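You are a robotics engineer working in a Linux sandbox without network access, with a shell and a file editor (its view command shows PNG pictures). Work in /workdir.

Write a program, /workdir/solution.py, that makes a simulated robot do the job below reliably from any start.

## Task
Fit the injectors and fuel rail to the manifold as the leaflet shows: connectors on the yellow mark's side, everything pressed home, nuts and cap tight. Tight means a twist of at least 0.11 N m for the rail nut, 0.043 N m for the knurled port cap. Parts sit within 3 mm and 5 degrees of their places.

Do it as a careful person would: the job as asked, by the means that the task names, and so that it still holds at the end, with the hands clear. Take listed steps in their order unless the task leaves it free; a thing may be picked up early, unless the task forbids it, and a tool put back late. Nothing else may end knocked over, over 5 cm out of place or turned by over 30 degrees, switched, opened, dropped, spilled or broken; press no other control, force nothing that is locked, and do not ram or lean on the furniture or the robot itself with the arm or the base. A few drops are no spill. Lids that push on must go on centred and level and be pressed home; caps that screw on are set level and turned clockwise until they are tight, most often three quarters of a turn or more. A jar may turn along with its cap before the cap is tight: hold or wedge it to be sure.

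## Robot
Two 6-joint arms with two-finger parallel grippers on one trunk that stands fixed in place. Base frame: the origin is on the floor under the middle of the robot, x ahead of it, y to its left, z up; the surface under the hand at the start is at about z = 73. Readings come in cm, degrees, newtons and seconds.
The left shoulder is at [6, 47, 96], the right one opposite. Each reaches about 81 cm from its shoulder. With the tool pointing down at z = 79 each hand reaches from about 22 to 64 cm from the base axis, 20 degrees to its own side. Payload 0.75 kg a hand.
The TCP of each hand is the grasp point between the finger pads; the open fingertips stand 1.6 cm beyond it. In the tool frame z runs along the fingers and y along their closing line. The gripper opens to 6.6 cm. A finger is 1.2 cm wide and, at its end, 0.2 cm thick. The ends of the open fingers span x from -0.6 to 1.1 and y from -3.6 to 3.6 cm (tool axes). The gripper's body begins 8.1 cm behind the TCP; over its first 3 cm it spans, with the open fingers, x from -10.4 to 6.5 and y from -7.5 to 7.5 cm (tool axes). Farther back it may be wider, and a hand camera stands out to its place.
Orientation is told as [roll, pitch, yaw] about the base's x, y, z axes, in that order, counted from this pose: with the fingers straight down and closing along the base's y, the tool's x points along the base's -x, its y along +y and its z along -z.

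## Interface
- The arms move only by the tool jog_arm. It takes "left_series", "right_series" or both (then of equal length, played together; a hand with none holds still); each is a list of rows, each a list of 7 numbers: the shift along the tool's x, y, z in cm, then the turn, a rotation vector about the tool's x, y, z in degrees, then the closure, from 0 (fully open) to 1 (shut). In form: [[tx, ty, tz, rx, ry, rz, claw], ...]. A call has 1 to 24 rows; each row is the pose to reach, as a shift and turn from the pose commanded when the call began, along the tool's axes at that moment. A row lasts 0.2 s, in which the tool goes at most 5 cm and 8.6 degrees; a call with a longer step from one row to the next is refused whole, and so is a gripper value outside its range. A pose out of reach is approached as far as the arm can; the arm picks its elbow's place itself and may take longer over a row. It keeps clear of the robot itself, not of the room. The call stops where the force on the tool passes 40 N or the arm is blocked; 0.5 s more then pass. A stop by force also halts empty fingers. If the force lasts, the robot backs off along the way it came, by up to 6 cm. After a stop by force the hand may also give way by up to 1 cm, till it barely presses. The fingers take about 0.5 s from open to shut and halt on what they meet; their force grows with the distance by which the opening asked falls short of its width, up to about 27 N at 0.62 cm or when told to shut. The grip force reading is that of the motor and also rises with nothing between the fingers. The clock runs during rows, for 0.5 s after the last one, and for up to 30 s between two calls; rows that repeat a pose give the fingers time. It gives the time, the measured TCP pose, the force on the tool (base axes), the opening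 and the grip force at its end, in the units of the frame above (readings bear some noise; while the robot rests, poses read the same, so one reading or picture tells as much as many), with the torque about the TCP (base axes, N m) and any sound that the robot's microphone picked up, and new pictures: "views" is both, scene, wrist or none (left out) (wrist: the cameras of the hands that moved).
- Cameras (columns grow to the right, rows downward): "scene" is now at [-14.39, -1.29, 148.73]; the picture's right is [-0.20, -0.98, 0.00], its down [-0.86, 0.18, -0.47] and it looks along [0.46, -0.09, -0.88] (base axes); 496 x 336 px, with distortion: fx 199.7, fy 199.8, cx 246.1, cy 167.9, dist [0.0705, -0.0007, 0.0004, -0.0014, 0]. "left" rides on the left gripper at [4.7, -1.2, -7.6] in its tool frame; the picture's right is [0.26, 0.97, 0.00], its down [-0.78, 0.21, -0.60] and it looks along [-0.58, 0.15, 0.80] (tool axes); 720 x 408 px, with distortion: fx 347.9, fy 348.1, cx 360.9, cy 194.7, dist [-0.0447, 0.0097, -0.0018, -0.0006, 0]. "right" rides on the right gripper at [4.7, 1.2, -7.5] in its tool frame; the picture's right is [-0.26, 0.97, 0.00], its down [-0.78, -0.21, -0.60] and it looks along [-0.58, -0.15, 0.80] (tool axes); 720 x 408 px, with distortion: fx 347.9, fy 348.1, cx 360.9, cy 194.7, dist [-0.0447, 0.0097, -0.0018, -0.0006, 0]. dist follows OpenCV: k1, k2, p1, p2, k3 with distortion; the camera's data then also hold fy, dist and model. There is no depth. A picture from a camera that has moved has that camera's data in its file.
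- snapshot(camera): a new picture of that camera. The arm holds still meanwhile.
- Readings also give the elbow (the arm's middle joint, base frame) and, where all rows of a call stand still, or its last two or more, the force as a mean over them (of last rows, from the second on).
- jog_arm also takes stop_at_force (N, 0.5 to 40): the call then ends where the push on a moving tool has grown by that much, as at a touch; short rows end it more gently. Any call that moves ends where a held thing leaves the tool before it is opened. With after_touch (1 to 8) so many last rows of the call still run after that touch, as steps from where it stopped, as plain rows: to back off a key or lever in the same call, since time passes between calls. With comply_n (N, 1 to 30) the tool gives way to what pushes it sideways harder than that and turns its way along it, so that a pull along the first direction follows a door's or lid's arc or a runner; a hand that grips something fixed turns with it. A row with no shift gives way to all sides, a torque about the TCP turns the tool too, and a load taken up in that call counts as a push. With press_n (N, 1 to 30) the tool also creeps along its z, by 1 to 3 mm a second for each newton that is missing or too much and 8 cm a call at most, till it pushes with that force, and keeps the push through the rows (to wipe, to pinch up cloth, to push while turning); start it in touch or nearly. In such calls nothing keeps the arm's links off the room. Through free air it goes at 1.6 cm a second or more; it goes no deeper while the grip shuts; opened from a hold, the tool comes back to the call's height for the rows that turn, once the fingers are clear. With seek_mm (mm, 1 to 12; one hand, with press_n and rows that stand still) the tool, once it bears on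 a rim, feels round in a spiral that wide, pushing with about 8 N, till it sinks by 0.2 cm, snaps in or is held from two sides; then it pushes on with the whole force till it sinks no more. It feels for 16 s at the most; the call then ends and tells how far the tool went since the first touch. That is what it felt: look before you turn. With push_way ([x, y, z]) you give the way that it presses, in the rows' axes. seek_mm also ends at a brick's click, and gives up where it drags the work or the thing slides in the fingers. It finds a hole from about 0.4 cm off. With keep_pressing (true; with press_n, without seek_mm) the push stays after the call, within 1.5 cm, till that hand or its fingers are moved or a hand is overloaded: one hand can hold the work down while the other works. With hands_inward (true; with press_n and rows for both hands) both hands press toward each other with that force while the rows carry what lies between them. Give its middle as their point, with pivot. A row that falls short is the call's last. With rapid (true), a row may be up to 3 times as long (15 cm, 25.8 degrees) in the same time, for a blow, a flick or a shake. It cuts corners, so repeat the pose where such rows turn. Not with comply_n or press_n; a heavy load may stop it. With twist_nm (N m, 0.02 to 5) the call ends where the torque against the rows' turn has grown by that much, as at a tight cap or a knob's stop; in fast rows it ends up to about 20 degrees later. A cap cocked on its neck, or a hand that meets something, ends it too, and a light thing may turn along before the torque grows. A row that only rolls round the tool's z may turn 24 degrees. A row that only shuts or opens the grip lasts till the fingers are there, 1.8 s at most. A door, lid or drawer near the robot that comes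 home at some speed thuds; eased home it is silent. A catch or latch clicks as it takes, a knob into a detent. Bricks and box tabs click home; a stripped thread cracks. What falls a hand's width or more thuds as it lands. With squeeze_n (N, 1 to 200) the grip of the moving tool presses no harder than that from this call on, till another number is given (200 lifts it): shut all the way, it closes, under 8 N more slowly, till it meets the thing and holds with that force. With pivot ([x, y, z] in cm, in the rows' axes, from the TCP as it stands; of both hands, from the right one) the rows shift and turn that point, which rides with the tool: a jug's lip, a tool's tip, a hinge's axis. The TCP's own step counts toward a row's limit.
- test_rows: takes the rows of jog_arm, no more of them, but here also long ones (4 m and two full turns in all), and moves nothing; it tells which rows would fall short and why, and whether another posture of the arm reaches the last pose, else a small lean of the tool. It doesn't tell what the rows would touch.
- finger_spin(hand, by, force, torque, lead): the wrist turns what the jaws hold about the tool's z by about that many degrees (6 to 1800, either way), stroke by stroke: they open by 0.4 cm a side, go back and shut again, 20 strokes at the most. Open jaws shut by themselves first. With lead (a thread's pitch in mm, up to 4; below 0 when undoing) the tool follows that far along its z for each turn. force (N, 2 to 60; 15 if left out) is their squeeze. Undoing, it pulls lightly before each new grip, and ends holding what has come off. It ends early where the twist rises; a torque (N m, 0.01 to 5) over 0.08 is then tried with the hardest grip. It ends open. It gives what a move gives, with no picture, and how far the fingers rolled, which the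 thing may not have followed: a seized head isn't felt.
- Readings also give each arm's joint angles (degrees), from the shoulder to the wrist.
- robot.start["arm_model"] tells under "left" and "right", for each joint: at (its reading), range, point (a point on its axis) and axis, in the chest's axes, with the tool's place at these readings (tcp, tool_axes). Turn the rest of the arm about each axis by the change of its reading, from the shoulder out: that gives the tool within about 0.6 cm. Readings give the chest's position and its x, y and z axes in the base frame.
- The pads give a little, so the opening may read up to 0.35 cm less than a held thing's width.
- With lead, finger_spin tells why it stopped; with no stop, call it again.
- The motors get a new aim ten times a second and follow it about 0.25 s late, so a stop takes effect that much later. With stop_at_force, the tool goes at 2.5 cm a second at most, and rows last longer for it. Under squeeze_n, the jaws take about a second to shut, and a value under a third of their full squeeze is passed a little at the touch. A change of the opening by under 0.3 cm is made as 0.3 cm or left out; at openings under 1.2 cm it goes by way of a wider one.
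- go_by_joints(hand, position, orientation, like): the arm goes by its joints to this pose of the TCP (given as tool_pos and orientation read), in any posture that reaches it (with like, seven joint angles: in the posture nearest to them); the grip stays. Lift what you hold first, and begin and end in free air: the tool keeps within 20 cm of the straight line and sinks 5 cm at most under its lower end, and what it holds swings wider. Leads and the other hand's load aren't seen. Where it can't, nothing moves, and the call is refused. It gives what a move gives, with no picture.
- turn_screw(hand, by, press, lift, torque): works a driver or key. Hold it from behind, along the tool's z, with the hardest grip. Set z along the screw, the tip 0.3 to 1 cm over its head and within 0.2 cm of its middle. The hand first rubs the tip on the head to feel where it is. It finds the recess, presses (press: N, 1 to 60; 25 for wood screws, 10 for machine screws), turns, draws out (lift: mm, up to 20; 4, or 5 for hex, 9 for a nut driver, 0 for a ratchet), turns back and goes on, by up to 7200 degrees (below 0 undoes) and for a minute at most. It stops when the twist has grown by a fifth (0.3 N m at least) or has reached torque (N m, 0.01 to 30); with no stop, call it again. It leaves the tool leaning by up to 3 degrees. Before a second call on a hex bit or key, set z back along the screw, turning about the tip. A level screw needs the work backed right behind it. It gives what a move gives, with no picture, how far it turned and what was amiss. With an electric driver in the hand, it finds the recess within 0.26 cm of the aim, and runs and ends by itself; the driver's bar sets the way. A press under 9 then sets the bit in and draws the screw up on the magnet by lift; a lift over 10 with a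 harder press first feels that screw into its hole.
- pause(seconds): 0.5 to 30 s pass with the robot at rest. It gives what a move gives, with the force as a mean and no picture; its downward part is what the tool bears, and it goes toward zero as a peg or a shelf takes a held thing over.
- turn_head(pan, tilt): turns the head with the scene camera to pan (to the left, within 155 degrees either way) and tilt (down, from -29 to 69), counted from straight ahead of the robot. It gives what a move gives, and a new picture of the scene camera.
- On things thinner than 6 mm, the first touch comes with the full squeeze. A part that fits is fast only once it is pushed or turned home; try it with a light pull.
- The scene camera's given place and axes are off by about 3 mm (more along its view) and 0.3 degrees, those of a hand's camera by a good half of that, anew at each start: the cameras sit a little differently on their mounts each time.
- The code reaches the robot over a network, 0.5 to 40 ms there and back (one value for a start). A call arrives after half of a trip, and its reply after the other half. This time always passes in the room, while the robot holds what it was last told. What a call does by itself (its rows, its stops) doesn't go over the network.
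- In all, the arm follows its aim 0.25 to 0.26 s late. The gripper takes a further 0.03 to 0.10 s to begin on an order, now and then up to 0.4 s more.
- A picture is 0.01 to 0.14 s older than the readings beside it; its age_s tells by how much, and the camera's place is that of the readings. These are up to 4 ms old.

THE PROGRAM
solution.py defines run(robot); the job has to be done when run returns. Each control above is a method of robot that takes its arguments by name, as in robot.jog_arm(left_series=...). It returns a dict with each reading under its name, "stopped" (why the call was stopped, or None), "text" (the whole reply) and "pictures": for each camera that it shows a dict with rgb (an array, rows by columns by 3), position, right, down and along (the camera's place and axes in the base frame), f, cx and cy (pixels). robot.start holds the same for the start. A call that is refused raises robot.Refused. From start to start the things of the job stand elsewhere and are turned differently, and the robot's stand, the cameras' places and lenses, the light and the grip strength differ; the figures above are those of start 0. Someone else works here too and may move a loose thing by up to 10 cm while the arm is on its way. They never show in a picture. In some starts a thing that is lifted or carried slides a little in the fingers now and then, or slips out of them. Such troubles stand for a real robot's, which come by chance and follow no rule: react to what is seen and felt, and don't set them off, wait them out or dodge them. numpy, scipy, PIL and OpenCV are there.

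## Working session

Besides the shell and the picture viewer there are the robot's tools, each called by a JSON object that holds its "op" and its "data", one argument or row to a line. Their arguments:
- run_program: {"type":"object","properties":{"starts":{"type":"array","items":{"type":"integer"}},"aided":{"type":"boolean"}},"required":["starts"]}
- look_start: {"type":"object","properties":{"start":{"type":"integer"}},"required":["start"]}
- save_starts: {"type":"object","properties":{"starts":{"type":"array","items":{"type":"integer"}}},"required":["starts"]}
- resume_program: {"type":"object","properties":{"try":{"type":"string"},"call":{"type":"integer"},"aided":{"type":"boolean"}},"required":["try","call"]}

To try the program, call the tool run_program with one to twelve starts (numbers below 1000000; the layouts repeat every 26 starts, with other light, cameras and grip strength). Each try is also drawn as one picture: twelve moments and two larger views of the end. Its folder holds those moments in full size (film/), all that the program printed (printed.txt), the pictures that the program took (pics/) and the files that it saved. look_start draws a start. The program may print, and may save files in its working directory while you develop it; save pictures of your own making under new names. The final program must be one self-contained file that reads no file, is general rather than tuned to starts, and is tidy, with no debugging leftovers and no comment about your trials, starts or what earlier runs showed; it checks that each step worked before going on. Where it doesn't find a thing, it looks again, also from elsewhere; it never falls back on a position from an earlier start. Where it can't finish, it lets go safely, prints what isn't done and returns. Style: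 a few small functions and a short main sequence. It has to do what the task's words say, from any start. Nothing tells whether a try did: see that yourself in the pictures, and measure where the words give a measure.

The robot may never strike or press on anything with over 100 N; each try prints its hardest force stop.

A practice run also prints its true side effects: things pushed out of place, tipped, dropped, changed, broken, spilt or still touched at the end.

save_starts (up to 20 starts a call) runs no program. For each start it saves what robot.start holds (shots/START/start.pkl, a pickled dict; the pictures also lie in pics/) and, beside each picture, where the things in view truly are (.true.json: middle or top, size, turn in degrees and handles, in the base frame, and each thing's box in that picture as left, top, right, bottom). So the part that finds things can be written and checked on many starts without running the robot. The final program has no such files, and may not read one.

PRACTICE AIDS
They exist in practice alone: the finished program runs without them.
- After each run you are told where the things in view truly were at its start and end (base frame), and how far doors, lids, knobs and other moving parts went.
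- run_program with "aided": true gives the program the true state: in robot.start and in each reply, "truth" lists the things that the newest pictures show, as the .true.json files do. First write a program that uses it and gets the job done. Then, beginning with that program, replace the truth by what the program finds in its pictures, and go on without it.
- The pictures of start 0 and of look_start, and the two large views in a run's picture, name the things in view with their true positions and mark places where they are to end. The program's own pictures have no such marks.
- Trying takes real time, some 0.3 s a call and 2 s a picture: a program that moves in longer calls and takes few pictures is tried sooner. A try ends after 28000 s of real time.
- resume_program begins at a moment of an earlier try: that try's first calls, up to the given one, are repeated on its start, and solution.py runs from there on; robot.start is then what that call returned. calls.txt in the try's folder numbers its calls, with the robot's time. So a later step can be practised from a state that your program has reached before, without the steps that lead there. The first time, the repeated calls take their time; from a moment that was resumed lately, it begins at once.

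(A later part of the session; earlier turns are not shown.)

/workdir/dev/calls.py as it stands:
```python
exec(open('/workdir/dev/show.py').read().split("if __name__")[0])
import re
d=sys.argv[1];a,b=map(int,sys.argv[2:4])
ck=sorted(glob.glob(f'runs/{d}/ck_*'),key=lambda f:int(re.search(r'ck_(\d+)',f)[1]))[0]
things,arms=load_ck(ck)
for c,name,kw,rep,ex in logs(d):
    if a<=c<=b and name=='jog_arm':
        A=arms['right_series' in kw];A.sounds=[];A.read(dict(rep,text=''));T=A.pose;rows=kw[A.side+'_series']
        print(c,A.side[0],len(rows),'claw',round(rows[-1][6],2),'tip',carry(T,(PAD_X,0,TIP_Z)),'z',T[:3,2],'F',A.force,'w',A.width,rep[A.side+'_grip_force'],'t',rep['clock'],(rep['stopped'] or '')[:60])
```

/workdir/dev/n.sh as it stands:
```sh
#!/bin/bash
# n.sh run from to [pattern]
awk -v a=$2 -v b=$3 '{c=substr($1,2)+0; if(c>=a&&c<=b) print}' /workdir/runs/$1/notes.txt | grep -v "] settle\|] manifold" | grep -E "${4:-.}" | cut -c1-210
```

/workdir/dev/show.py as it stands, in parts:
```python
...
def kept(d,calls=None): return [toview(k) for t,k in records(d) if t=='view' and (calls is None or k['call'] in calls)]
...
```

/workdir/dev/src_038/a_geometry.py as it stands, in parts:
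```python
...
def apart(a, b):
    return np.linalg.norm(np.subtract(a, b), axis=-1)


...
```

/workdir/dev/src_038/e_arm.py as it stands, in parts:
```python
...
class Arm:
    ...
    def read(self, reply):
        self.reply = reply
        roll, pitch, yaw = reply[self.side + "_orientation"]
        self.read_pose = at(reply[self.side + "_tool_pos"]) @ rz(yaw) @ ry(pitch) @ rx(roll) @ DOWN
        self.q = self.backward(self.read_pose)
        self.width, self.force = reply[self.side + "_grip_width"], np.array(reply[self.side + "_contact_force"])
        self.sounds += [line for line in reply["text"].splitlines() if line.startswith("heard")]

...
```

```bash
cd /workdir; cat src/i_steps.py; cat dev/devtail.py; cat dev/go.sh dev/build.py
```

```text
# ---------------------------------------------------------------- the steps of the leaflet

@dataclass
class Step:
    kind: Kind
    seats: np.ndarray       # in the manifold's frame
    entry: float            # the height over the seat at which the part meets it
    caught: float           # the height below which it has surely found its way in
    depth: float            # the height to which it goes without force
    place: Callable
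    fasten: Callable = None


RAIL_SEAT = at(0, 0, [8.8])
STEPS = (
    Step(SEAL, lifted(3.77, PORTS), 0.56, 0.75, 0.46, insert, press_seal),
    Step(INJECTOR, lifted(3.1, PORTS), 1.75, 1.05, 0.45, insert, press_injector),
    Step(SPACER, lifted(POST_TOP, STUDS), STUD_TOP - POST_TOP, 3.8, 0.3, insert),
    Step(RAIL, RAIL_SEAT, 1.65, 1.1, 0.4, insert, press_rail),
    Step(NUT, RAIL_SEAT @ lifted(RAIL_TOP, STUDS), 1.15, 1.0, 0.66, start_thread,
         partial(screw_down, pitch=0.125, torque=0.13)),
    Step(REGULATOR, RAIL_SEAT @ at(0, -RAIL_END, RAIL_TOP), 1.3, 0.85, 0.5, insert, snap_in),
    Step(CAP, RAIL_SEAT @ at(0, RAIL_END, 3.7), 1.0, 0.8, 0.3, start_thread,
         partial(screw_down, pitch=0.1, torque=0.05)),
)


def recover(bench, step, seat):
    """After trouble: empty the hand, and find out what became of the part."""
    free_hand(bench)
    if bench.work:
        bench.work.setbacks += 1
        if apart(bench.work.pose[:2, 3], seat[:2, 3]) < 2:
            with suppress(Trouble):
                check_seat(bench, step, bench.work, seat)


def fit(bench, step, seat):
    """Put a part on its seat, unless it is there already, and fasten it."""
    if not (bench.work and bench.work.fitted):
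        bench.sounds.clear()
        step.place(bench, step, seat)
    if step.fasten:
        step.fasten(bench, step, bench.work, seat)
    check_seat(bench, step, bench.work, seat)
    if step.kind is INJECTOR and abs(yaw_of(inv(seat) @ bench.work.pose)) > 3.5:
        raise Trouble("the injector has turned as it went home")
    bench.work.pose = seat
    note("DONE", step.kind.name, tell(bench.work))


def clear_the_way(bench, step, seat):
    """Move those parts for a late step that the fitted rail would put out of reach."""
    rail = Thing(RAIL, bench.manifold.pose @ RAIL_SEAT[0], True)
    for thing in bench.all(step.kind):
        if thing is bench.work or is_cramped(bench.arms, thing, rail):
            bench.work = thing
            thing = bench.work = bench.seek(step.kind, thing.middle)
        if is_cramped(bench.arms, thing, rail):
            move = plan(bench, thing, seat, by_table=True)
            pick_up(bench, thing, move)
            lay(move.arm, move.target)


def persist(bench, action, step, seat):
    """Carry out an action, picking up again after trouble; tells whether it worked."""
    bench.work = None
    for attempt in range(7):
        try:
            if attempt:
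                recover(bench, step, seat)
            action(bench, step, seat)
            return True
        except (Trouble, bench.robot.Refused) as trouble:
            print(f"Trouble: {trouble}")
            note("TROUBLE", trouble)
    return False


def assemble(bench):
    bench.survey()
    for step in STEPS[4:]:
        persist(bench, clear_the_way, step, bench.manifold.pose @ step.seats[0])
    for step in STEPS:
        for seat in sorted(bench.manifold.pose @ step.seats, key=lambda T: abs(T[1, 3])):
            if not persist(bench, fit, step, seat):
                return
            yield step.kind.name


def leave(bench):
    """Put down what is still held, and take the hand away."""
    for _ in range(3):
        with suppress(Trouble, bench.robot.Refused):
            free_hand(bench)
            return bench.busy.park()


def run(robot):
    bench, undone = Bench(robot), [step.kind.name for step in STEPS for _ in step.seats]
    try:
        for name in assemble(bench):
            undone.remove(name)
    except (Trouble, robot.Refused) as trouble:
        print(f"Trouble: {trouble}")
    if bench.busy:
        leave(bench)
    print("Not fitted: " + ", ".join(undone) if undone else "All parts are fitted.")


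import pickle, time, traceback, os, json
np.set_printoptions(precision=2, suppress=True, linewidth=200)
cv2.setNumThreads(1)
CALLS, CROPS, TRUTH, STATE = [0], [], [], dict(pages=0)
NOTES, OUT = open('notes.txt', 'w'), open('out.pkl', 'wb')
def note(*a):
    a = [round(float(x), 2) if isinstance(x, (float, np.floating)) else x for x in a]
    NOTES.write(' '.join(map(str, [f"[{CALLS[0]}]", *a])) + '\n'); NOTES.flush()
class Spy:
    def __init__(s, robot): s._r = robot; s.start = robot.start; s.Refused = robot.Refused
    def __getattr__(s, name):
        f = getattr(s._r, name)
        def call(**kw):
            try: rep = f(**kw)
            finally: CALLS[0] += 1
            extra = [l for l in rep['text'].split('\n') if not l.startswith(('left_', 'right_', 'chest', 'head', 'clock', 'truth', 'taken')) and 'joints allow' not in l and 'stops so far' not in l]
            pickle.dump(('log', (CALLS[0], name, kw, {k: v for k, v in rep.items() if k not in ('pictures', 'text') and (k != 'truth' or name == 'snapshot')}, extra)), OUT)
            if (extra or rep.get('stopped')) and 'torque grew' not in str(rep.get('stopped')): note('   !', name, ' | '.join(extra).replace('the commanded pose is now the measured one', '')[:300])
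            if 'truth' in rep: TRUTH[:] = rep['truth']
            if CALLS[0] > STATE.get('limit', 2600): raise SystemError('call limit')
            return rep
        return call
def tell(thing):
    c = carry(thing.pose, thing.shape.corners); c = (c.min(0) + c.max(0)) / 2
    ts = [t for t in TRUTH if t['name'].endswith(thing.kind.name)]
    if not ts: return ''
    t = min(ts, key=lambda t: apart(t['centre'], c))
    return f"| true {t['centre'][:2]} z {t['foot_top_z']} tilt {t['tilt']} yaw {t['yaw']:.0f} mine-true {(c - t['centre']).round(1)}"
def peek(arm, thing):
    if not TRUTH: return ''
    arm.snap(); return tell(thing)
def feel(arm, start, home):
    r = arm.reply; D = arm.pose @ inv(start)
    return f"({yaw_of(D):.0f} w{arm.width:.2f} M{np.array(r[arm.side + '_wrist_torque'])[2]:.2f} d{apart(carry(D, home[:3, 3])[:2], home[:2, 3]):.2f}{'*' if r['stopped'] else ''})"
def crop(v, P, cm, items, label, size=200):
    u = v.project(np.array(P, float)[None])[0]; scale = size / 2 / (cm * v.focus[0] / apart(P, v.eye))
    M = np.array([[scale, 0, size / 2 - scale * u[0]], [0, scale, size / 2 - scale * u[1]]])
    im = cv2.warpAffine(v.rgb, M, (size, size), flags=cv2.INTER_CUBIC)
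    for shape, T, blockers in items:
        for p in v.outline(shape, T, blockers)[1]:
            cv2.circle(im, tuple((16 * (M @ np.r_[p, 1])).astype(int)), 8, (255, 0, 255), -1, cv2.LINE_AA, 4)
    cv2.putText(im, f'{CALLS[0]} {label}', (2, 11), 0, 0.4, (255, 255, 0), 1, cv2.LINE_AA)
    return im
def keep_crop(view, thing, label):
    CROPS.append(crop(view, thing.middle, min(0.6 * thing.kind.size + 0.8, 9), [(thing.shape, thing.pose, ())], label))
    if len(CROPS) == 45: flush_crops()
def flush_crops():
    if CROPS:
        ims = CROPS + [0 * CROPS[0]] * (-len(CROPS) % 9)
        cv2.imwrite(f"fits{STATE['pages']}.jpg", np.vstack([np.hstack(ims[i:i + 9]) for i in range(0, len(ims), 9)])[..., ::-1], [1, 90])
        STATE['pages'] += 1; CROPS.clear()
_sense_grip = sense_grip
def sense_grip(arm, view):
    r = _sense_grip(arm, view); keep_crop(view, arm.held, 'hand'); return r
_snap = Arm.snap
def snap(self):
    v = _snap(self)
    d = {k: x for k, x in v.__dict__.items() if k not in ('smooth', 'colours')}
    d.update(call=CALLS[0], tool=self.pose, mount=self.mount, width=self.width, side=self.side, grip=self.grip, held=self.held and self.held.kind.name,
             things=[(t.kind.name, t.pose, t.fitted) for t in self.things], truth=list(TRUTH))
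    d['rgb'] = cv2.imencode('.jpg', d['rgb'][..., ::-1], [cv2.IMWRITE_JPEG_QUALITY, 93, cv2.IMWRITE_JPEG_SAMPLING_FACTOR, cv2.IMWRITE_JPEG_SAMPLING_FACTOR_444])[1]; d['free'] = cv2.imencode('.png', d['free'])[1]
    pickle.dump(('view', d), OUT); OUT.flush()
    return v
Arm.snap = snap
KINDS = {k.name: k for k in LOOSE + (MANIFOLD, LEAFLET, base_plate().kind)}
def checkpoint(b, label, **extra):
    things = b.things + [b.work] * (b.work is not None and b.work not in b.things)
    st = dict(call=CALLS[0], things=[dict(t.__dict__, kind=t.kind.name) for t in things], n=len(b.things), busy=b.busy and b.busy.side, extra=extra, sounds=b.sounds, table=b.table,
              work=b.work and things.index(b.work), random=RANDOM.bit_generator.state, count=STATE['count'],
              arms=[dict({k: v for k, v in a.__dict__.items() if k not in ('robot', 'things', 'held', 'reply', 'sounds', 'camera')}, held=a.held and b.things.index(a.held)) for a in b.arms])
    pickle.dump(st, open(f'ck_{CALLS[0]}.pkl', 'wb')); note('CHECKPOINT', label, 'cpu', round(time.process_time()))
def restore(b, robot):
    st = pickle.load(open(open('/workdir/dev/resume.txt').read().strip(), 'rb')); CALLS[0] = st['call']
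    b.robot = robot; b.table = st.get('table', st['things'][1]['pose'][:2, 3] + np.array([(-21, -59), (45, 59)])); things = []; b.sounds = st['sounds']; RANDOM.bit_generator.state = st['random']
    for d in st['things']:
        t = Thing(KINDS[d['kind']], d['pose']); t.__dict__.update(d, kind=t.kind); things.append(t)
    b.arms, b.things, b.work = [], things[:st['n']], st['work'] and things[st['work']]
    for d in st['arms']:
        a = Arm.__new__(Arm); a.__dict__.update(d); a.robot, a.things, a.sounds = robot, b.things, b.sounds
        a.held = d['held'] and b.things[d['held']]; a.read(robot.start); b.arms.append(a)
        a.camera = View(robot._r.snapshot(camera=a.side)['pictures'][a.side]); CALLS[0] += 1; a.camera.pose = a.mount; a.camera.free = a.camera.without(finger_hulls(WIDE), EYE)
    b.busy = next((a for a in b.arms if a.side == st['busy']), None)
    STATE.update(skip=st['count'], work=b.work, trouble=st['extra'].get('trouble'))
_persist, _recover, _run = persist, recover, run
def recover(b, step, seat):
    checkpoint(b, 'trouble', trouble=True); _recover(b, step, seat)
def persist(b, action, step, seat):
    STATE['count'] = STATE.get('count', 0) + 1
    if STATE['count'] < STATE.get('skip', 0): return True
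    if STATE['count'] >= STATE.get('skip', 0) + STATE.get('steps', 99): raise SystemError('enough')
    def act(b, step, seat):
        if STATE.pop('trouble', None): b.work = STATE['work']; raise Trouble('resumed')
        action(b, step, seat)
    if not STATE.get('trouble') and (action is fit or STATE['count'] == 1): checkpoint(b, 'before ' + step.kind.name)
    return _persist(b, act, step, seat)
def run(robot):
    robot = Spy(robot)
    try:
        if robot.start['clock'] > 0:
            Bench.__init__, Bench.survey = restore, lambda b: None
        _run(robot)
    except Exception:
        note(traceback.format_exc()[-1500:]); print(traceback.format_exc()[-300:])
    flush_crops(); OUT.flush()
    note('cpu', time.process_time())
#!/bin/bash
# go.sh [run call [steps]]
cd /workdir; python3 dev/build.py dev/devtail.py
if [ -n "$3" ]; then echo "STATE['steps']=$3" >> solution.py; fi
python3 -m py_compile solution.py; python3 dev/lint.py
if [ -n "$1" ]; then ls /workdir/runs/$1*/ck_$2.pkl | tee dev/resume.txt; fi
import glob,sys
src=''.join(open(f).read() for f in sorted(glob.glob('/workdir/src/[a-y]_*.py')))
for f in sys.argv[1:]: src+=open(f).read()
open('/workdir/solution.py','w').write(src)
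```

```bash
cd /workdir; ls runs | tail -14; for r in runs/038*; do echo $r; grep -E "^\[[0-9]+\] pull |pop" $r/notes.txt | head -14 | cut -c1-110 | tail -5; done
```

```text
036_start52
037_start18
038_start28
038_start30
038_start32
038_start33
038_start38
038_start39
038_start41
038_start42
038_start47
038_start48
038_start50
038_start51
runs/038_start28
[934] pull 14 0.02 [ -5.3  -5.2 -13.2] 1.2
[935] pull 17 0.02 [-12.9  -9.9 -15.8] 1.2
[936] pull 20 0.02 [-12.5  -9.6 -20. ] 1.2
[937]    ! jog_arm heard: pop
[937] pull 23 1.63 [ 1.2  0.2 -6.7] 1.2
runs/038_start30
[844] pull 35 0.36 [  0.   -1.  -25.9] 1.21
[866] pull 8 -0.01 [ 2.6  2.3 -3. ] 1.21
[867] pull 11 -0.01 [ 1.3  1.2 -6.3] 1.21
[868] pull 14 -0.02 [ -0.1   0.7 -10.5] 1.21
[869] pull 17 -0.01 [  2.5   1.  -13.1] 1.21
runs/038_start32
[926]    ! jog_arm heard: pop
[926] pull 17 0.43 [ 4.3  3.4 -6.3] 1.2
[927] pull 20 0.6 [ 2.   0.1 -9.6] 1.2
[928] pull 23 0.86 [ 1.6  0.8 -9.6] 1.2
[929] pull 26 1.42 [ 5.9  2.6 -6.8] 1.2
runs/038_start33
[881] pull 35 0.12 [  2.5   1.  -27.4] 1.23
[904] pull 8 0.0 [-9.4 -7.5 -5.3] 1.23
[905] pull 11 -0.0 [-12.9 -11.5 -10.5] 1.23
[906] pull 14 -0.0 [-12.3 -10.6 -13.4] 1.23
[907] pull 17 -0.0 [ -5.4  -5.4 -15.6] 1.23
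runs/038_start38
[842] pull 20 0.02 [ -7.4  -2.8 -19. ] 1.22
[843] pull 23 0.02 [ -2.7  -0.1 -20.8] 1.22
[844] pull 26 0.02 [  1.1   0.1 -23.9] 1.22
[845]    ! jog_arm heard: pop
[845] pull 29 1.09 [ 0.7  0.1 -8.9] 1.22
runs/038_start39
runs/038_start41
[940] pull 23 0.11 [-11.    8.  -18.6] 1.21
[941] pull 26 0.26 [  4.4  -2.6 -15.8] 1.21
[942] pull 29 0.56 [ -4.6   3.5 -19.9] 1.21
[943] pull 32 1.03 [ -6.    3.3 -23. ] 0.9
[946]    ! jog_arm heard: pop | stopped in row 5 (left hand): the force on the tool passed its limit at 40 N (
runs/038_start42
[842] pull 35 0.28 [  3.5   4.6 -27.1] 1.22
[864] pull 8 0.01 [-10.2 -10.3  -6.7] 1.22
[865] pull 11 0.02 [-11.2 -11.1 -10.7] 1.22
[866] pull 14 0.03 [ -0.8  -1.9 -11.9] 1.22
[867] pull 17 0.03 [ -7.4  -7.3 -14.5] 1.22
runs/038_start47
[1029] pull 20 0.0 [  8.5   6.2 -12.4] 1.23
[1030] pull 23 0.01 [ -0.1   0.8 -18.5] 1.23
[1031] pull 26 0.01 [  5.1   2.9 -20.3] 1.23
[1032]    ! jog_arm heard: pop
[1032] pull 29 2.21 [-2.  -0.8 -7.2] 1.23
runs/038_start48
[831] pull 14 0.02 [ -8.9  -9.2 -14.7] 1.2
[832] pull 17 0.02 [ -4.2  -3.5 -16.3] 1.2
[833]    ! jog_arm heard: pop
[833] pull 20 0.79 [ 4.   4.5 -6.8] 1.2
[834] pull 23 1.11 [-0.7 -0.3 -8.7] 1.2
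runs/038_start50
[848] pull 17 0.32 [-4.2 -0.8 -6. ] 1.22
[849] pull 20 0.35 [-2.4  0.1 -7.7] 1.22
[850] pull 23 0.47 [ 2.4  1.4 -7.9] 1.22
[851] pull 26 0.71 [ 0.3  1.  -9.9] 1.22
[852] pull 29 0.93 [-0.6  1.8 -9.8] 1.22
runs/038_start51
[816] pull 14 0.01 [  3.1  -0.4 -10.6] 1.22
[817] pull 17 0.02 [  0.5  -0.8 -13.8] 1.22
[818] pull 20 0.02 [  3.7   2.3 -16.8] 1.22
[819]    ! jog_arm heard: pop
[819] pull 23 1.53 [ 6.3  3.2 -6.2] 1.22
```

```bash
cd /workdir; dev/n.sh 038_start42 335 375 | cut -c1-220
```

```text
[338] check seat seal True 2 0.91 0.71 [-0.01  0.    0.  ] 1 0.0 | true [41.5, -9.0] z [76.8, 77.9] tilt 0 yaw -147 mine-true [ 0.2 -0.4  0. ]
[338] DONE seal | true [41.5, -9.0] z [76.8, 77.9] tilt 0 yaw -147 mine-true [ 0.2 -0.4  0. ]
[338] CHECKPOINT before seal cpu 70
[345] inspect seal [0.57] [35.9  25.63 73.08] 0.38 | true [35.2, 25.8] z [73.0, 74.1] tilt 0 yaw 10 mine-true [ 0.7 -0.2  0.1]
[345] plan seal left direct cost 0.55 3.09 pitch 45.0 top True hold w1.85s0.0
[348] hover 0.71 0.89 [ 0.02  0.04 -0.21] [ 0.59  0.15 -0.  ]
[351] hover 0.7 0.9 [ 0.01  0.03 -0.05] [ 0.43  0.04 -0.  ]
[358] UNSETTLED [-27.3 -25.5 -20.7 -21.4 -21.3]
[359]    ! jog_arm stopped in row 2 (left hand): the force on the tool passed its limit at 40 N (the readings are from after the stop); 
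[359] TROUBLE the left arm was stopped: stopped in row 2 (left hand): the force on the tool passed its limit at 40 N (the readings are from after the stop); the commanded pose is now the measured one
[359] CHECKPOINT trouble cpu 71
[366] inspect seal [0.57] [35.91 25.6  73.05] 0.11 | true [35.2, 25.8] z [73.0, 74.1] tilt 0 yaw 10 mine-true [ 0.7 -0.2  0.1]
[366] plan seal left direct cost 1.18 3.28 pitch 45.0 top True hold w1.85s0.0
[369] hover 0.71 0.88 [-0.02 -0.04 -0.15] [-0.81  0.44  0.  ]
[372] hover 0.68 0.88 [-0.04 -0.04 -0.08] [-0.29  0.07  0.  ]
```

```bash
cd /workdir; python3 dev/calls.py 038_start42 349 361 | cut -c1-250; python3 dev/show.py 038_start42 348,351,369,372 full; dev/n.sh 038_start42 372 400 | cut -c1-200
```

```text
349 l 3 claw 0.57 tip [35.93 24.82 75.17] z [ 0.1   0.7  -0.71] F [ 2.4 -4.1  2.8] w 2.87 0.0 t 569.7 
352 l 2 claw 0.57 tip [36.2  25.29 75.  ] z [ 0.13  0.7  -0.7 ] F [ 1.2 -7.1 19.8] w 2.82 0.0 t 571.8 
353 l 2 claw 0.57 tip [36.27 25.5  74.94] z [ 0.12  0.7  -0.7 ] F [-4.6  1.2 26.9] w 2.79 0.1 t 572.7 
354 l 4 claw 0.57 tip [37.22 26.76 74.66] z [ 0.09  0.71 -0.7 ] F [-2.9 10.6 27.3] w 2.96 1.4 t 574.0 
355 l 4 claw 0.57 tip [36.32 26.22 74.91] z [ 0.09  0.71 -0.7 ] F [-10.5  12.7  25.5] w 2.79 0.0 t 575.4 
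356 l 4 claw 0.57 tip [36.03 26.1  74.94] z [ 0.09  0.71 -0.7 ] F [-10.    9.1  20.7] w 2.79 0.0 t 576.7 
357 l 4 claw 0.57 tip [35.98 26.08 74.89] z [ 0.1   0.71 -0.7 ] F [-9.2  9.4 21.4] w 2.77 0.1 t 578.0 
358 l 4 claw 0.57 tip [36.04 26.06 74.9 ] z [ 0.1   0.71 -0.7 ] F [-10.2   9.3  21.3] w 2.79 0.1 t 579.3 
359 l 2 claw 0.57 tip [36.56 26.08 74.88] z [ 0.1   0.71 -0.7 ] F [ 1.2 -0.3  1.3] w 2.87 0.0 t 580.4 stopped in row 2 (left hand): the force on the tool passed i
360 l 2 claw 0.57 tip [36.44 25.97 76.14] z [ 0.1   0.71 -0.7 ] F [  8.4 -10.3  -9.5] w 2.89 0.1 t 581.5 
361 l 3 claw 0.0 tip [35.56 24.67 78.32] z [-0.06  0.47 -0.88] F [  9.1 -10.7  -5.2] w 6.6 0.0 t 582.6 
[372] hover 0.68 0.88 [-0.04 -0.04 -0.08] [-0.29  0.07  0.  ]
[376] shut 1.75 3.6 [-0.1  -0.24  0.06] [-0.13  0.14 -0.19]
[379] in hand 0.92 [-0.01  0.05 -0.12] [-0.48 -0.35  0.19]
[379]    in hand 1 | true [35.7, 25.7] z [76.3, 77.4] tilt 0 yaw 9 mine-true [ 0.5 -0.3 -0.3]
[384] in hand 0.89 [ 0.   -0.   -0.01] [-0.17  0.19 -0.03]
[384]    in hand 1 | true [41.8, -16.7] z [80.0, 81.1] tilt 1 yaw 56 mine-true [-0.  -0.5 -0.3]
[389] in hand 0.87 [-0.01  0.   -0.02] [-0.15 -0.29 -0.06]
[389]    in hand 1 | true [41.4, -16.9] z [78.5, 79.7] tilt 1 yaw 56 mine-true [-0.  -0.4 -0.3]
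[395] in hand 0.87 [0.01 0.   0.04] [ 0.16 -0.71  0.  ]
[395]    in hand 1 | true [41.5, -16.9] z [77.5, 78.6] tilt 1 yaw 56 mine-true [-0.  -0.5 -0.3]
[395] lowered [ 0.   -0.02  0.52] [-2.9  6.4  3.9]
[399] push 2.4 [ 6. 11. 13.] [0.1  0.14 0.16] [-0.02  0.03] [ 0.9 -2.3 15.7]Traceback (most recent call last):
  File "/workdir/dev/show.py", line 25, in <module>
    elif a[0].isdigit(): x,y=a.split('-');want+=range(int(x),int(y)+1)
                         ^^^
ValueError: not enough values to unpack (expected 2, got 1)
```

View /workdir/v/o.jpg

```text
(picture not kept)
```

```bash
cd /workdir; cat dev/show.py | head -24; cat > dev/t101.py <<'EOF'
exec(open('/workdir/dev/show.py').read().split("if __name")[0])
import sys,glob
run=glob.glob('/workdir/runs/'+sys.argv[1]+'*')[0]
EOF
python3 dev/show.py 038_start42 345 348 351 369 full
```

```text
exec(open('/workdir/dev/lib.py').read())
def records(d):
    f=open(f'/workdir/runs/{d}/out.pkl','rb')
    while True:
        try: yield pickle.load(f)
        except Exception: return
def toview(k):
    v=View.__new__(View);v.__dict__.update(k);v.rgb=cv2.imdecode(k['rgb'],1)[...,::-1].copy();v.free=cv2.imdecode(k['free'],0);return v
def kept(d,calls=None): return [toview(k) for t,k in records(d) if t=='view' and (calls is None or k['call'] in calls)]
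def logs(d): return [k for t,k in records(d) if t=='log']
KINDS={k.name:k for k in LOOSE+(MANIFOLD,LEAFLET,base_plate().kind)}
def things_of(v): return [Thing(KINDS[n],T,f) for n,T,f in v.things]
def load_ck(path):
    st=pickle.load(open(path,'rb'));things=[]
    for d in st['things']:
        t=Thing(KINDS[d['kind']],d['pose']);t.__dict__.update(d,kind=t.kind);things.append(t)
    arms=[]
    for d in st['arms']:
        a=Arm.__new__(Arm);a.__dict__.update(d);a.things=things;a.held=d['held'] and things[d['held']];arms.append(a)
    return things,arms
if __name__=='__main__':
    want=[]
    for a in sys.argv[2:]:
        if a.isdigit(): want.append(int(a))
```

View /workdir/v/o.jpg

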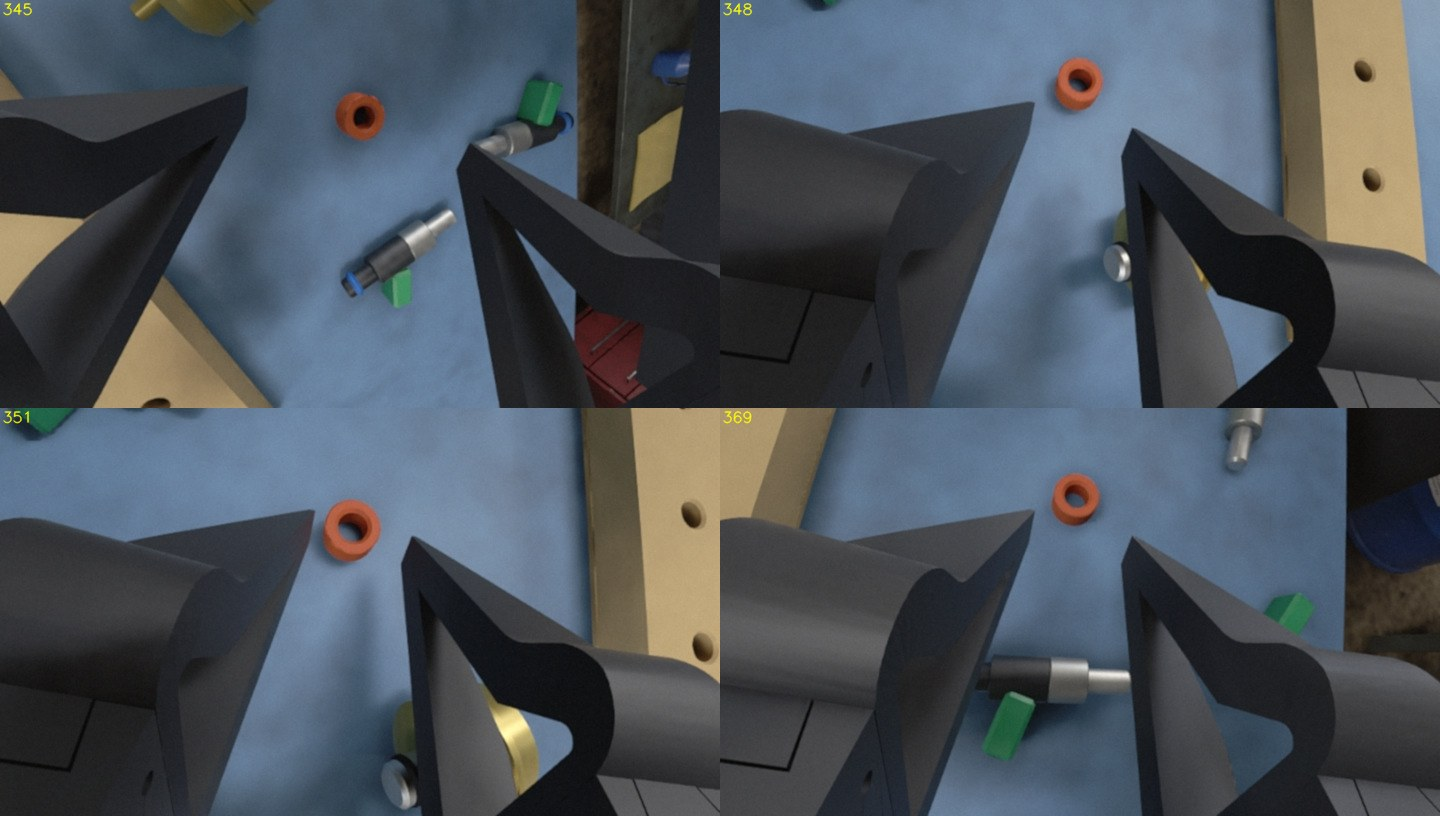

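```bash
cd /workdir; cat > dev/t101.py <<'EOF'
exec(open('/workdir/dev/show.py').read().split("if __name")[0])
vs=kept('038_start42')
last=None
for v in vs:
    if v.call>380: break
    t=[t for t in v.truth if 'regul' in t['name']]
    if t:
        c=np.round(t[0]['centre'],0)
        if last is None or apart(c,last)>1.5: print(v.call,t[0]['centre'],[T[:3,3] for n,T,f in v.things if n=='regulator']); last=c
v=[v for v in vs if v.call==351][0]
print([(n,T[:3,3]) for n,T,f in v.things if n=='regulator'])
EOF
python3 dev/t101.py
```

```text
6 [39.8, 17.0, 75.0] []
224 [38.7, 19.2, 75.0] [array([38.38, 15.15, 75.78])]
[('regulator', array([38.38, 15.15, 75.78]))]
```

```bash
cd /workdir; grep -h -c settle runs/038*/notes.txt | tr '\n' ' '; grep UNSETTLED runs/03[468]*/notes.txt | cut -c6-120 | sed 's#/notes.txt##'
```

```text
128 49 129 55 125 18 186 46 127 124 125 163 034_start10:[202] UNSETTLED [0.13 0.1  0.09 0.25 0.22]
034_start10:[450] UNSETTLED [0.15 0.24 0.31 0.17 0.19]
034_start10:[534] UNSETTLED [0.11 0.25 0.18 0.17 0.21]
034_start10:[682] UNSETTLED [-16.4    0.07]
034_start10:[801] UNSETTLED [0.24 0.31 0.11 0.12 0.23]
034_start10:[813] UNSETTLED [0.13 0.27 0.17 0.26 0.24]
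034_start10:[953] UNSETTLED [0.15 0.17 0.09 0.13 0.19]
034_start10:[998] UNSETTLED [0.15 0.08 0.07 0.29 0.19]
034_start10:[1021] UNSETTLED [0.18 0.24 0.2  0.11 0.26]
034_start10:[1040] UNSETTLED [0.19 0.42 0.14 0.18 0.2 ]
034_start10:[1087] UNSETTLED [0.3  0.12 0.16 0.13 0.21]
034_start10:[1534] UNSETTLED [0.17 0.33 0.1  0.2  0.2 ]
034_start10:[1564] UNSETTLED [-16.5    0.06]
034_start11:[720] UNSETTLED [0.4  0.23 0.23 0.08 0.25]
034_start11:[1570] UNSETTLED [-20.4  -11.1  -11.5  -13.5    0.19]
034_start14:[234] UNSETTLED [0.15 0.2  0.07 0.13 0.3 ]
034_start14:[354] UNSETTLED [0.18 0.18 0.2  0.16 0.35]
034_start14:[365] UNSETTLED [0.1  0.08 0.12 0.15 0.17]
034_start14:[385] UNSETTLED [0.27 0.11 0.18 0.09 0.18]
034_start14:[760] UNSETTLED [0.2  0.14 0.23 0.15 0.27]
034_start14:[1042] UNSETTLED [0.14 0.32 0.19 0.09 0.21]
034_start17:[419] UNSETTLED [  0.14   0.1  -11.1    0.05]
034_start17:[871] UNSETTLED [0.36 0.25 0.39 0.35 0.3 ]
034_start20:[193] UNSETTLED [0.14 0.21 0.09 0.26 0.26]
034_start20:[379] UNSETTLED [0.22 0.11 0.12 0.1  0.23]
034_start20:[426] UNSETTLED [0.14 0.1  0.08 0.12 0.26]
034_start20:[514] UNSETTLED [0.37 0.22 0.17 0.25 0.22]
034_start20:[889] UNSETTLED [0.21 0.22 0.14 0.29 0.23]
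034_start20:[934] UNSETTLED [0.18 0.2  0.14 0.14 0.14]
034_start20:[1663] UNSETTLED [0.26 0.1  0.21 0.16 0.32]
034_start5:[1145] UNSETTLED [-11.5    0.02]
034_start8:[1143] UNSETTLED [0.34 0.34 0.69 0.81 0.89]
034_start9:[531] UNSETTLED [0.11 0.19 0.18 0.11 0.24]
034_start9:[1152] UNSETTLED [0.09 0.13 0.13 0.11 0.26]
036_start27:[204] UNSETTLED [0.11 0.24 0.17 0.09 0.24]
036_start27:[267] UNSETTLED [0.18 0.15 0.17 0.1  0.16]
036_start27:[316] UNSETTLED [0.18 0.16 0.15 0.26 0.21]
036_start27:[338] UNSETTLED [0.22 0.2  0.1  0.08 0.19]
036_start27:[474] UNSETTLED [0.15 0.13 0.13 0.11 0.22]
036_start27:[543] UNSETTLED [0.15 0.23 0.17 0.11 0.25]
036_start27:[562] UNSETTLED [0.09 0.22 0.22 0.26 0.18]
036_start27:[723] UNSETTLED [0.12 0.2  0.19 0.29 0.23]
036_start27:[775] UNSETTLED [0.21 0.18 0.12 0.3  0.29]
036_start27:[946] UNSETTLED [0.11 0.22 0.14 0.2  0.25]
036_start27:[1042] UNSETTLED [0.45 0.11 0.11 0.27 0.16]
036_start27:[1060] UNSETTLED [0.19 0.24 0.12 0.19 0.22]
036_start27:[1214] UNSETTLED [  0.87 -11.3    0.7    0.45   0.35]
036_start27:[1530] UNSETTLED [0.23 0.29 0.13 0.14 0.15]
036_start27:[1612] UNSETTLED [0.12 0.16 0.12 0.17 0.2 ]
036_start29:[194] UNSETTLED [0.19 0.26 0.18 0.15 0.18]
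036_start29:[241] UNSETTLED [0.18 0.25 0.21 0.12 0.25]
036_start29:[312] UNSETTLED [0.13 0.16 0.1  0.11 0.16]
036_start29:[610] UNSETTLED [0.16 0.17 0.2  0.15 0.17]
036_start29:[643] UNSETTLED [0.18 0.19 0.2  0.14 0.21]
036_start29:[729] UNSETTLED [0.3  0.07 0.21 0.12 0.27]
036_start29:[814] UNSETTLED [0.15 0.24 0.18 0.18 0.27]
036_start29:[1162] UNSETTLED [0.23 0.23 0.13 0.19 0.22]
036_start33:[244] UNSETTLED [0.1  0.16 0.28 0.18 0.15]
036_start33:[306] UNSETTLED [0.08 0.1  0.11 0.35 0.16]
036_start33:[327] UNSETTLED [0.17 0.1  0.14 0.11 0.15]
036_start33:[458] UNSETTLED [  0.26   0.22   0.2  -11.7    0.13]
036_start38:[608] UNSETTLED [  0.18   0.22 -12.3    0.05]
036_start41:[219] UNSETTLED [0.08 0.07 0.07 0.19 0.19]
036_start41:[579] UNSETTLED [0.2  0.39 0.24 0.25 0.24]
036_start41:[1028] UNSETTLED [0.25 0.16 0.1  0.15 0.2 ]
036_start41:[1064] UNSETTLED [0.27 0.2  0.18 0.15 0.15]
036_start45:[832] UNSETTLED [0.35 0.26 0.34 0.45 0.46]
036_start45:[882] UNSETTLED [0.23 0.18 0.07 0.27 0.22]
036_start47:[215] UNSETTLED [0.41 0.22 0.13 0.13 0.15]
036_start47:[284] UNSETTLED [0.09 0.16 0.14 0.13 0.15]
036_start47:[304] UNSETTLED [0.08 0.14 0.2  0.23 0.14]
036_start47:[505] UNSETTLED [0.17 0.15 0.13 0.08 0.15]
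036_start47:[644] UNSETTLED [-12.9    0.08]
036_start47:[696] UNSETTLED [0.23 0.11 0.11 0.12 0.22]
036_start47:[773] UNSETTLED [0.13 0.09 0.13 0.15 0.14]
036_start47:[885] UNSETTLED [0.13 0.16 0.11 0.16 0.16]
036_start49:[416] UNSETTLED [0.35 0.08 0.09 0.11 0.19]
036_start49:[472] UNSETTLED [  0.16 -15.3    0.04]
036_start49:[1685] UNSETTLED [0.25 0.17 0.16 0.12 0.29]
036_start52:[202] UNSETTLED [0.15 0.22 0.19 0.09 0.14]
036_start52:[248] UNSETTLED [0.11 0.15 0.13 0.31 0.24]
036_start52:[330] UNSETTLED [0.15 0.12 0.08 0.09 0.18]
036_start52:[587] UNSETTLED [-17.3    0.11   0.06]
036_start52:[917] UNSETTLED [0.12 0.07 0.16 0.14 0.16]
038_start28:[217] UNSETTLED [0.17 0.11 0.11 0.1  0.22]
038_start28:[266] UNSETTLED [0.21 0.15 0.17 0.17 0.21]
038_start28:[437] UNSETTLED [0.09 0.15 0.15 0.09 0.14]
038_start28:[701] UNSETTLED [-12.5    0.04]
038_start28:[722] UNSETTLED [0.25 0.33 0.24 0.4  0.19]
038_start28:[899] UNSETTLED [0.17 0.27 0.19 0.13 0.16]
038_start28:[1288] UNSETTLED [0.21 0.25 0.21 0.25 0.25]
038_start28:[1614] UNSETTLED [0.18 0.25 0.09 0.11 0.15]
038_start30:[580] UNSETTLED [-11.5    0.15   0.04]
038_start30:[742] UNSETTLED [  0.16 -11.1    0.05]
038_start32:[269] UNSETTLED [0.12 0.09 0.17 0.13 0.22]
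038_start32:[334] UNSETTLED [0.2  0.2  0.11 0.2  0.15]
038_start32:[655] UNSETTLED [0.16 0.22 0.16 0.14 0.16]
038_start32:[960] UNSETTLED [0.07 0.12 0.09 0.09 0.2 ]
038_start32:[1119] UNSETTLED [0.18 0.18 0.17 0.16 0.24]
038_start33:[438] UNSETTLED [  0.33 -14.6    0.2    0.15   0.25]
038_start33:[745] UNSETTLED [0.17 0.21 0.39 0.23 0.24]
038_start39:[308] UNSETTLED [0.08 0.08 0.08 0.16 0.19]
038_start41:[232] UNSETTLED [0.19 0.09 0.13 0.09 0.33]
038_start41:[334] UNSETTLED [0.14 0.17 0.17 0.08 0.19]
038_start41:[354] UNSETTLED [0.26 0.26 0.16 0.09 0.14]
038_start41:[489] UNSETTLED [0.08 0.08 0.21 0.14 0.21]
038_start41:[1005] UNSETTLED [0.18 0.15 0.18 0.21 0.2 ]
038_start41:[1027] UNSETTLED [0.17 0.12 0.21 0.12 0.15]
038_start41:[1262] UNSETTLED [0.12 0.07 0.07 0.11 0.15]
038_start41:[1378] UNSETTLED [  0.2  -12.9    0.14]
038_start41:[1668] UNSETTLED [0.16 0.16 0.12 0.17 0.14]
038_start41:[2051] UNSETTLED [0.09 0.11 0.12 0.12 0.22]
038_start42:[174] UNSETTLED [0.23 0.08 0.09 0.11 0.16]
038_start42:[321] UNSETTLED [0.1  0.1  0.09 0.14 0.18]
038_start42:[358] UNSETTLED [-27.3 -25.5 -20.7 -21.4 -21.3]
038_start42:[755] UNSETTLED [0.2  0.24 0.16 0.21 0.23]
038_start42:[802] UNSETTLED [0.17 0.22 0.09 0.11 0.16]
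038_start42:[959] UNSETTLED [0.14 0.13 0.11 0.14 0.23]
038_start47:[233] UNSETTLED [0.22 0.1  0.25 0.07 0.23]
038_start47:[381] UNSETTLED [0.13 0.14 0.09 0.11 0.19]
038_start47:[401] UNSETTLED [0.1  0.23 0.23 0.08 0.21]
038_start47:[497] UNSETTLED [0.08 0.25 0.13 0.16 0.24]
038_start47:[565] UNSETTLED [  0.15 -11.3    0.19   0.15   0.14]
038_start47:[583] UNSETTLED [0.21 0.16 0.21 0.2  0.17]
038_start47:[845] UNSETTLED [0.09 0.18 0.3  0.17 0.15]
038_start47:[994] UNSETTLED [0.3  0.11 0.13 0.08 0.16]
038_start47:[1043] UNSETTLED [0.11 0.22 0.21 0.08 0.18]
038_start47:[1109] UNSETTLED [0.19 0.16 0.23 0.17 0.21]
038_start47:[1198] UNSETTLED [0.27 0.3  0.09 0.18 0.21]
038_start47:[1221] UNSETTLED [0.16 0.14 0.22 0.25 0.26]
038_start47:[1239] UNSETTLED [0.16 0.13 0.1  0.31 0.14]
038_start47:[1748] UNSETTLED [0.18 0.14 0.09 0.13 0.25]
038_start48:[1366] UNSETTLED [0.11 0.11 0.1  0.14 0.16]
038_start50:[723] UNSETTLED [0.35 0.34 0.73 0.56 0.56]
038_start50:[1068] UNSETTLED [1.92 1.92 1.86 1.65 1.61]
038_start50:[1074] UNSETTLED [1.97 1.97 1.97 1.97 1.98]
038_start50:[1142] UNSETTLED [0.15 0.13 0.2  0.12 0.23]
038_start51:[248] UNSETTLED [0.18 0.16 0.21 0.11 0.2 ]
```

```bash
cd /workdir; dev/n.sh 038_start41 1270 1720 | grep -v "settle\|in hand\|manifold" | cut -c1-170
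```

```text
[1270] pressed 0.04 tilt 24.07
[1275] before press | true [58.6, 0.9] z [81.8, 86.5] tilt 0 yaw -90 mine-true [ 0.2  0.3 -0.1]
[1290] push 5.2 [ 0. 11. 17. 20. 24. 26. 30.] [0.46 0.48 0.5  0.52 0.53 0.54 0.56] [-0.17  0.14] [ 2.7  0.2 35.1]
[1291] pressed -0.09 tilt 39.98
[1298] check seat rail True 2 0.82 0.65 [ 0.    0.07 -0.02] 1 -0.11 | true [58.6, 0.9] z [81.8, 86.5] tilt 0 yaw -90 mine-true [ 0.1  0.3 -0.1]
[1298] DONE rail | true [58.6, 0.9] z [81.8, 86.5] tilt 0 yaw -90 mine-true [ 0.2  0.3 -0.1]
[1298] CHECKPOINT before nut cpu 168
[1306] inspect nut [0.45] [ 47.3  -31.32  73.02] 0.04 | true [47.2, -31.7] z [73.0, 74.0] tilt 0 yaw 5 mine-true [0.1 0.4 0. ]
[1306] plan nut right direct cost 0.11 5.92 pitch 30.0 top False hold w1.50s0.0
[1310] hover 0.71 0.73 [-0.02 -0.05 -0.06] [0.09 0.28 0.  ]
[1313] hover 0.69 0.74 [-0.   -0.01  0.  ] [-0.05 -0.08  0.  ]
[1316] shut 1.33 31.1 [ 0.02 -0.07  0.01] [ 0.03 -0.01  0.03]
[1331] set down [0.11 0.02 0.62] [-18.8 -16.5   1.2]
[1332] pulled 0.01 [-16.9 -17.2  -5.7]
[1334] TROUBLE the right arm cannot reach that far
[1334] CHECKPOINT trouble cpu 170
[1340] check seat nut True 2 0.8 0.72 [0.08 0.01 0.55] 1 104.23 | true [60.7, -8.0] z [85.7, 86.7] tilt 0 yaw 89 mine-true [ 0.2  0.3 -0.1]
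[1340] plan stroke right 0.33 37.5 5
[1349] stroke 0.52 (-0 w1.44 M0.07 d0.00) (-75 w1.33 M0.10 d0.12)
[1354] stroke 0.5 (0 w1.33 M0.15 d0.00) (-75 w1.33 M0.15 d0.10)
[1359] stroke 0.47 (0 w1.33 M-0.04 d0.00) (-75 w1.33 M0.11 d0.10)
[1364] stroke 0.45 (-0 w1.33 M0.00 d0.00) (-75 w1.33 M0.07 d0.09)
[1369] stroke 0.42 (-0 w1.33 M0.16 d0.00) (-75 w1.33 M0.10 d0.08)
[1374] stroke 0.39 (-0 w1.33 M0.02 d0.00) (-75 w1.33 M0.06 d0.15)
[1378] UNSETTLED [  0.2  -12.9    0.14]
[1379] width 0.0 1.5
[1379] TROUBLE the fingers missed the nut
[1379] CHECKPOINT trouble cpu 171
[1387] check seat nut True 2 0.77 0.68 [0.01 0.01 0.52] 1 42.61 | true [60.7, -8.0] z [85.6, 86.6] tilt 0 yaw 87 mine-true [0.1 0.3 0. ]
[1387] plan stroke right 0.31 37.5 5
[1395] stroke 0.5 (0 w1.48 M0.02 d0.00) (-75 w1.33 M0.08 d0.15)
[1401] stroke 0.47 (0 w1.33 M0.08 d0.00) (-75 w1.33 M0.16 d0.11)
[1406] stroke 0.44 (-0 w1.33 M0.05 d0.00) (-75 w1.33 M0.13 d0.12)
[1411] stroke 0.42 (0 w1.33 M-0.15 d0.00) (-75 w1.33 M0.12 d0.10)
[1416] stroke 0.39 (-0 w1.33 M0.10 d0.00) (-75 w1.33 M0.15 d0.09)
[1421] stroke 0.37 (0 w1.33 M0.07 d0.00) (-75 w1.33 M0.18 d0.11)
[1426] stroke 0.34 (-0 w1.33 M-0.07 d0.00) (-75 w1.33 M0.08 d0.12)
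[1433] stroke 0.31 (-0 w1.33 M-0.03 d0.00) (-75 w1.33 M0.14 d0.11)
[1438] stroke 0.29 (0 w1.33 M0.18 d0.00) (-75 w1.33 M0.12 d0.10)
[1444] stroke 0.26 (-0 w1.33 M-0.07 d0.00) (-75 w1.33 M0.07 d0.11)
[1449] stroke 0.24 (-0 w1.33 M0.03 d0.00) (-75 w1.33 M0.10 d0.12)
[1454] stroke 0.21 (-0 w1.33 M-0.12 d0.00) (-75 w1.33 M0.17 d0.09)
[1459] stroke 0.18 (0 w1.33 M0.03 d0.00) (-75 w1.33 M0.14 d0.12)
[1464] stroke 0.16 (-0 w1.33 M-0.14 d0.00) (-75 w1.33 M0.16 d0.14)
[1469] stroke 0.13 (-0 w1.33 M-0.06 d0.00) (-75 w1.33 M0.13 d0.11)
[1476] stroke 0.11 (0 w1.44 M-0.16 d0.00) (-75 w1.33 M0.19 d0.12)
[1481] stroke 0.08 (0 w1.44 M-0.02 d0.00) (-75 w1.33 M0.14 d0.11)
[1486] stroke 0.05 (-0 w1.33 M-0.03 d0.00) (-75 w1.33 M0.15 d0.10)
[1494] stroke 0.03 (-0 w1.33 M0.01 d0.00) (-75 w1.33 M0.16 d0.10)
[1499] stroke 0.0 (0 w1.33 M0.04 d0.00) (-75 w1.33 M0.08 d0.13)
[1505] stroke -0.02 (0 w1.33 M0.15 d0.00) (-75 w1.33 M0.15 d0.09)
[1510] stroke -0.05 (0 w1.33 M-0.13 d0.00) (-75 w1.33 M0.15 d0.11)
[1515] stroke -0.08 (0 w1.33 M-0.15 d0.00) (-75 w1.33 M0.20 d0.12)
[1520] stroke -0.1 (-0 w1.33 M0.06 d0.00) (-75 w1.33 M0.14 d0.09)
[1525] stroke -0.13 (-0 w1.33 M0.04 d0.00) (-75 w1.33 M0.13 d0.11)
[1530] stroke -0.15 (-0 w1.33 M-0.06 d0.00) (-75 w1.33 M0.12 d0.12)
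[1535] stroke -0.18 (-0 w1.33 M-0.01 d0.00) (-75 w1.33 M0.16 d0.10)
[1540] stroke -0.21 (-0 w1.33 M0.13 d0.00) (-75 w1.33 M0.13 d0.13)
[1545] stroke -0.23 (0 w1.33 M0.15 d0.00) (-74 w1.36 M0.36 d0.11)
[1551] stroke -0.24 (0 w1.36 M-0.04 d0.00) (-10 w1.33 M-0.05 d0.06*) (-11 w1.33 M0.02 d0.06*)
[1557] stroke -0.24 (-0 w1.36 M-0.11 d0.00) (-11 w1.33 M0.01 d0.14*) (-11 w1.33 M-0.04 d0.17*)
[1563] stroke -0.24 (0 w1.36 M-0.22 d0.00) (-11 w1.33 M-0.05 d0.06*) (-12 w1.33 M0.04 d0.08*)
[1571] check seat nut True 2 0.76 0.71 [ 0.   -0.03 -0.03] 1 51.84 | true [60.7, -8.0] z [85.0, 86.0] tilt 0 yaw 156 mine-true [0.1 0.3 0.1]
[1571] DONE nut | true [60.7, -8.0] z [85.0, 86.0] tilt 0 yaw 156 mine-true [0.1 0.3 0.1]
[1571] CHECKPOINT before nut cpu 173
[1577] inspect nut [0.41] [ 37.09 -21.78  73.06] 0.41 | true [37.0, -22.1] z [73.0, 74.0] tilt 0 yaw -41 mine-true [0.1 0.3 0.1]
[1577] plan nut right relay cost 0.04 8.88 pitch 22.5 top False hold w1.50s0.0
[1580] hover 0.73 0.64 [-0.03  0.04 -0.12] [-0.1  -0.13  0.  ]
[1583] hover 0.69 0.68 [ 0.01 -0.02  0.05] [0.07 0.   0.  ]
[1586] shut 1.48 31.1 [-0.02 -0.02  0.07] [ 0.14 -0.04  0.06]
[1605] inspect nut [0.46] [38.21 -0.43 73.  ] 0.34 | true [38.1, -0.8] z [73.0, 74.0] tilt 0 yaw -92 mine-true [0.1 0.4 0. ]
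[1605] plan nut left direct cost 0.17 5.59 pitch 30.0 top False hold w1.50s0.0
[1609] hover 0.73 0.7 [-0.03 -0.07  0.02] [0.7  0.68 0.01]
[1612] hover 0.71 0.69 [-0.01  0.04  0.02] [0.09 0.43 0.01]
[1615] shut 1.48 30.7 [-0.02  0.16  0.07] [-0.2  -0.   -0.21]
[1626] TROUBLE the nut has slid too far in the fingers
[1626] CHECKPOINT trouble cpu 176
[1626] travel room 0.98 0.78
[1629] SLID 0.82 [ 0.07  0.   -0.06] [-0.12 -7.51  0.36]
[1642] inspect nut [0.49] [48.67  6.53 73.12] 0.56 | true [48.6, 6.1] z [73.0, 74.0] tilt 0 yaw -37 mine-true [0.1 0.4 0.1]
[1642] plan nut left direct cost 0.04 5.78 pitch 30.0 top False hold w1.50s0.0
[1645] hover 0.73 0.75 [ 0.06 -0.03 -0.1 ] [-0.19  0.62  0.01]
[1648] hover 0.72 0.76 [ 0.02  0.02 -0.03] [0.05 0.25 0.  ]
[1651] shut 1.33 30.7 [ 0.01 -0.11  0.1 ] [-0.08 -0.04  0.36]
[1668] UNSETTLED [0.16 0.16 0.12 0.17 0.14]
[1670] set down [ 0.07 -0.18  1.03] [-19.4  11.8  -0.6]
[1671] pulled 0.47 [ 4.2 -2.6 -8.3]
[1675] SLID 0.87 [ 0.17  0.02 -0.05] [0.65 8.36 0.04]
[1683] set down [ 0.16 -0.18  0.62] [-18.4  10.6   1.4]
[1684] pulled 0.04 [  7.8  -5.8 -13.3]
[1687] plan stroke left 0.51 37.5 5
[1695] stroke 0.63 (-0 w1.33 M0.23 d0.00) (-75 w1.33 M0.12 d0.01)
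[1700] stroke 0.61 (0 w1.33 M0.19 d0.00) (-75 w1.33 M0.14 d0.03)
[1705] stroke 0.58 (-0 w1.33 M0.13 d0.00) (-75 w1.33 M0.14 d0.03)
[1713] stroke 0.56 (0 w1.48 M0.00 d0.00) (-75 w1.33 M0.17 d0.05)
[1718] stroke 0.53 (-0 w1.33 M0.02 d0.00) (-75 w1.33 M0.19 d0.02)
```

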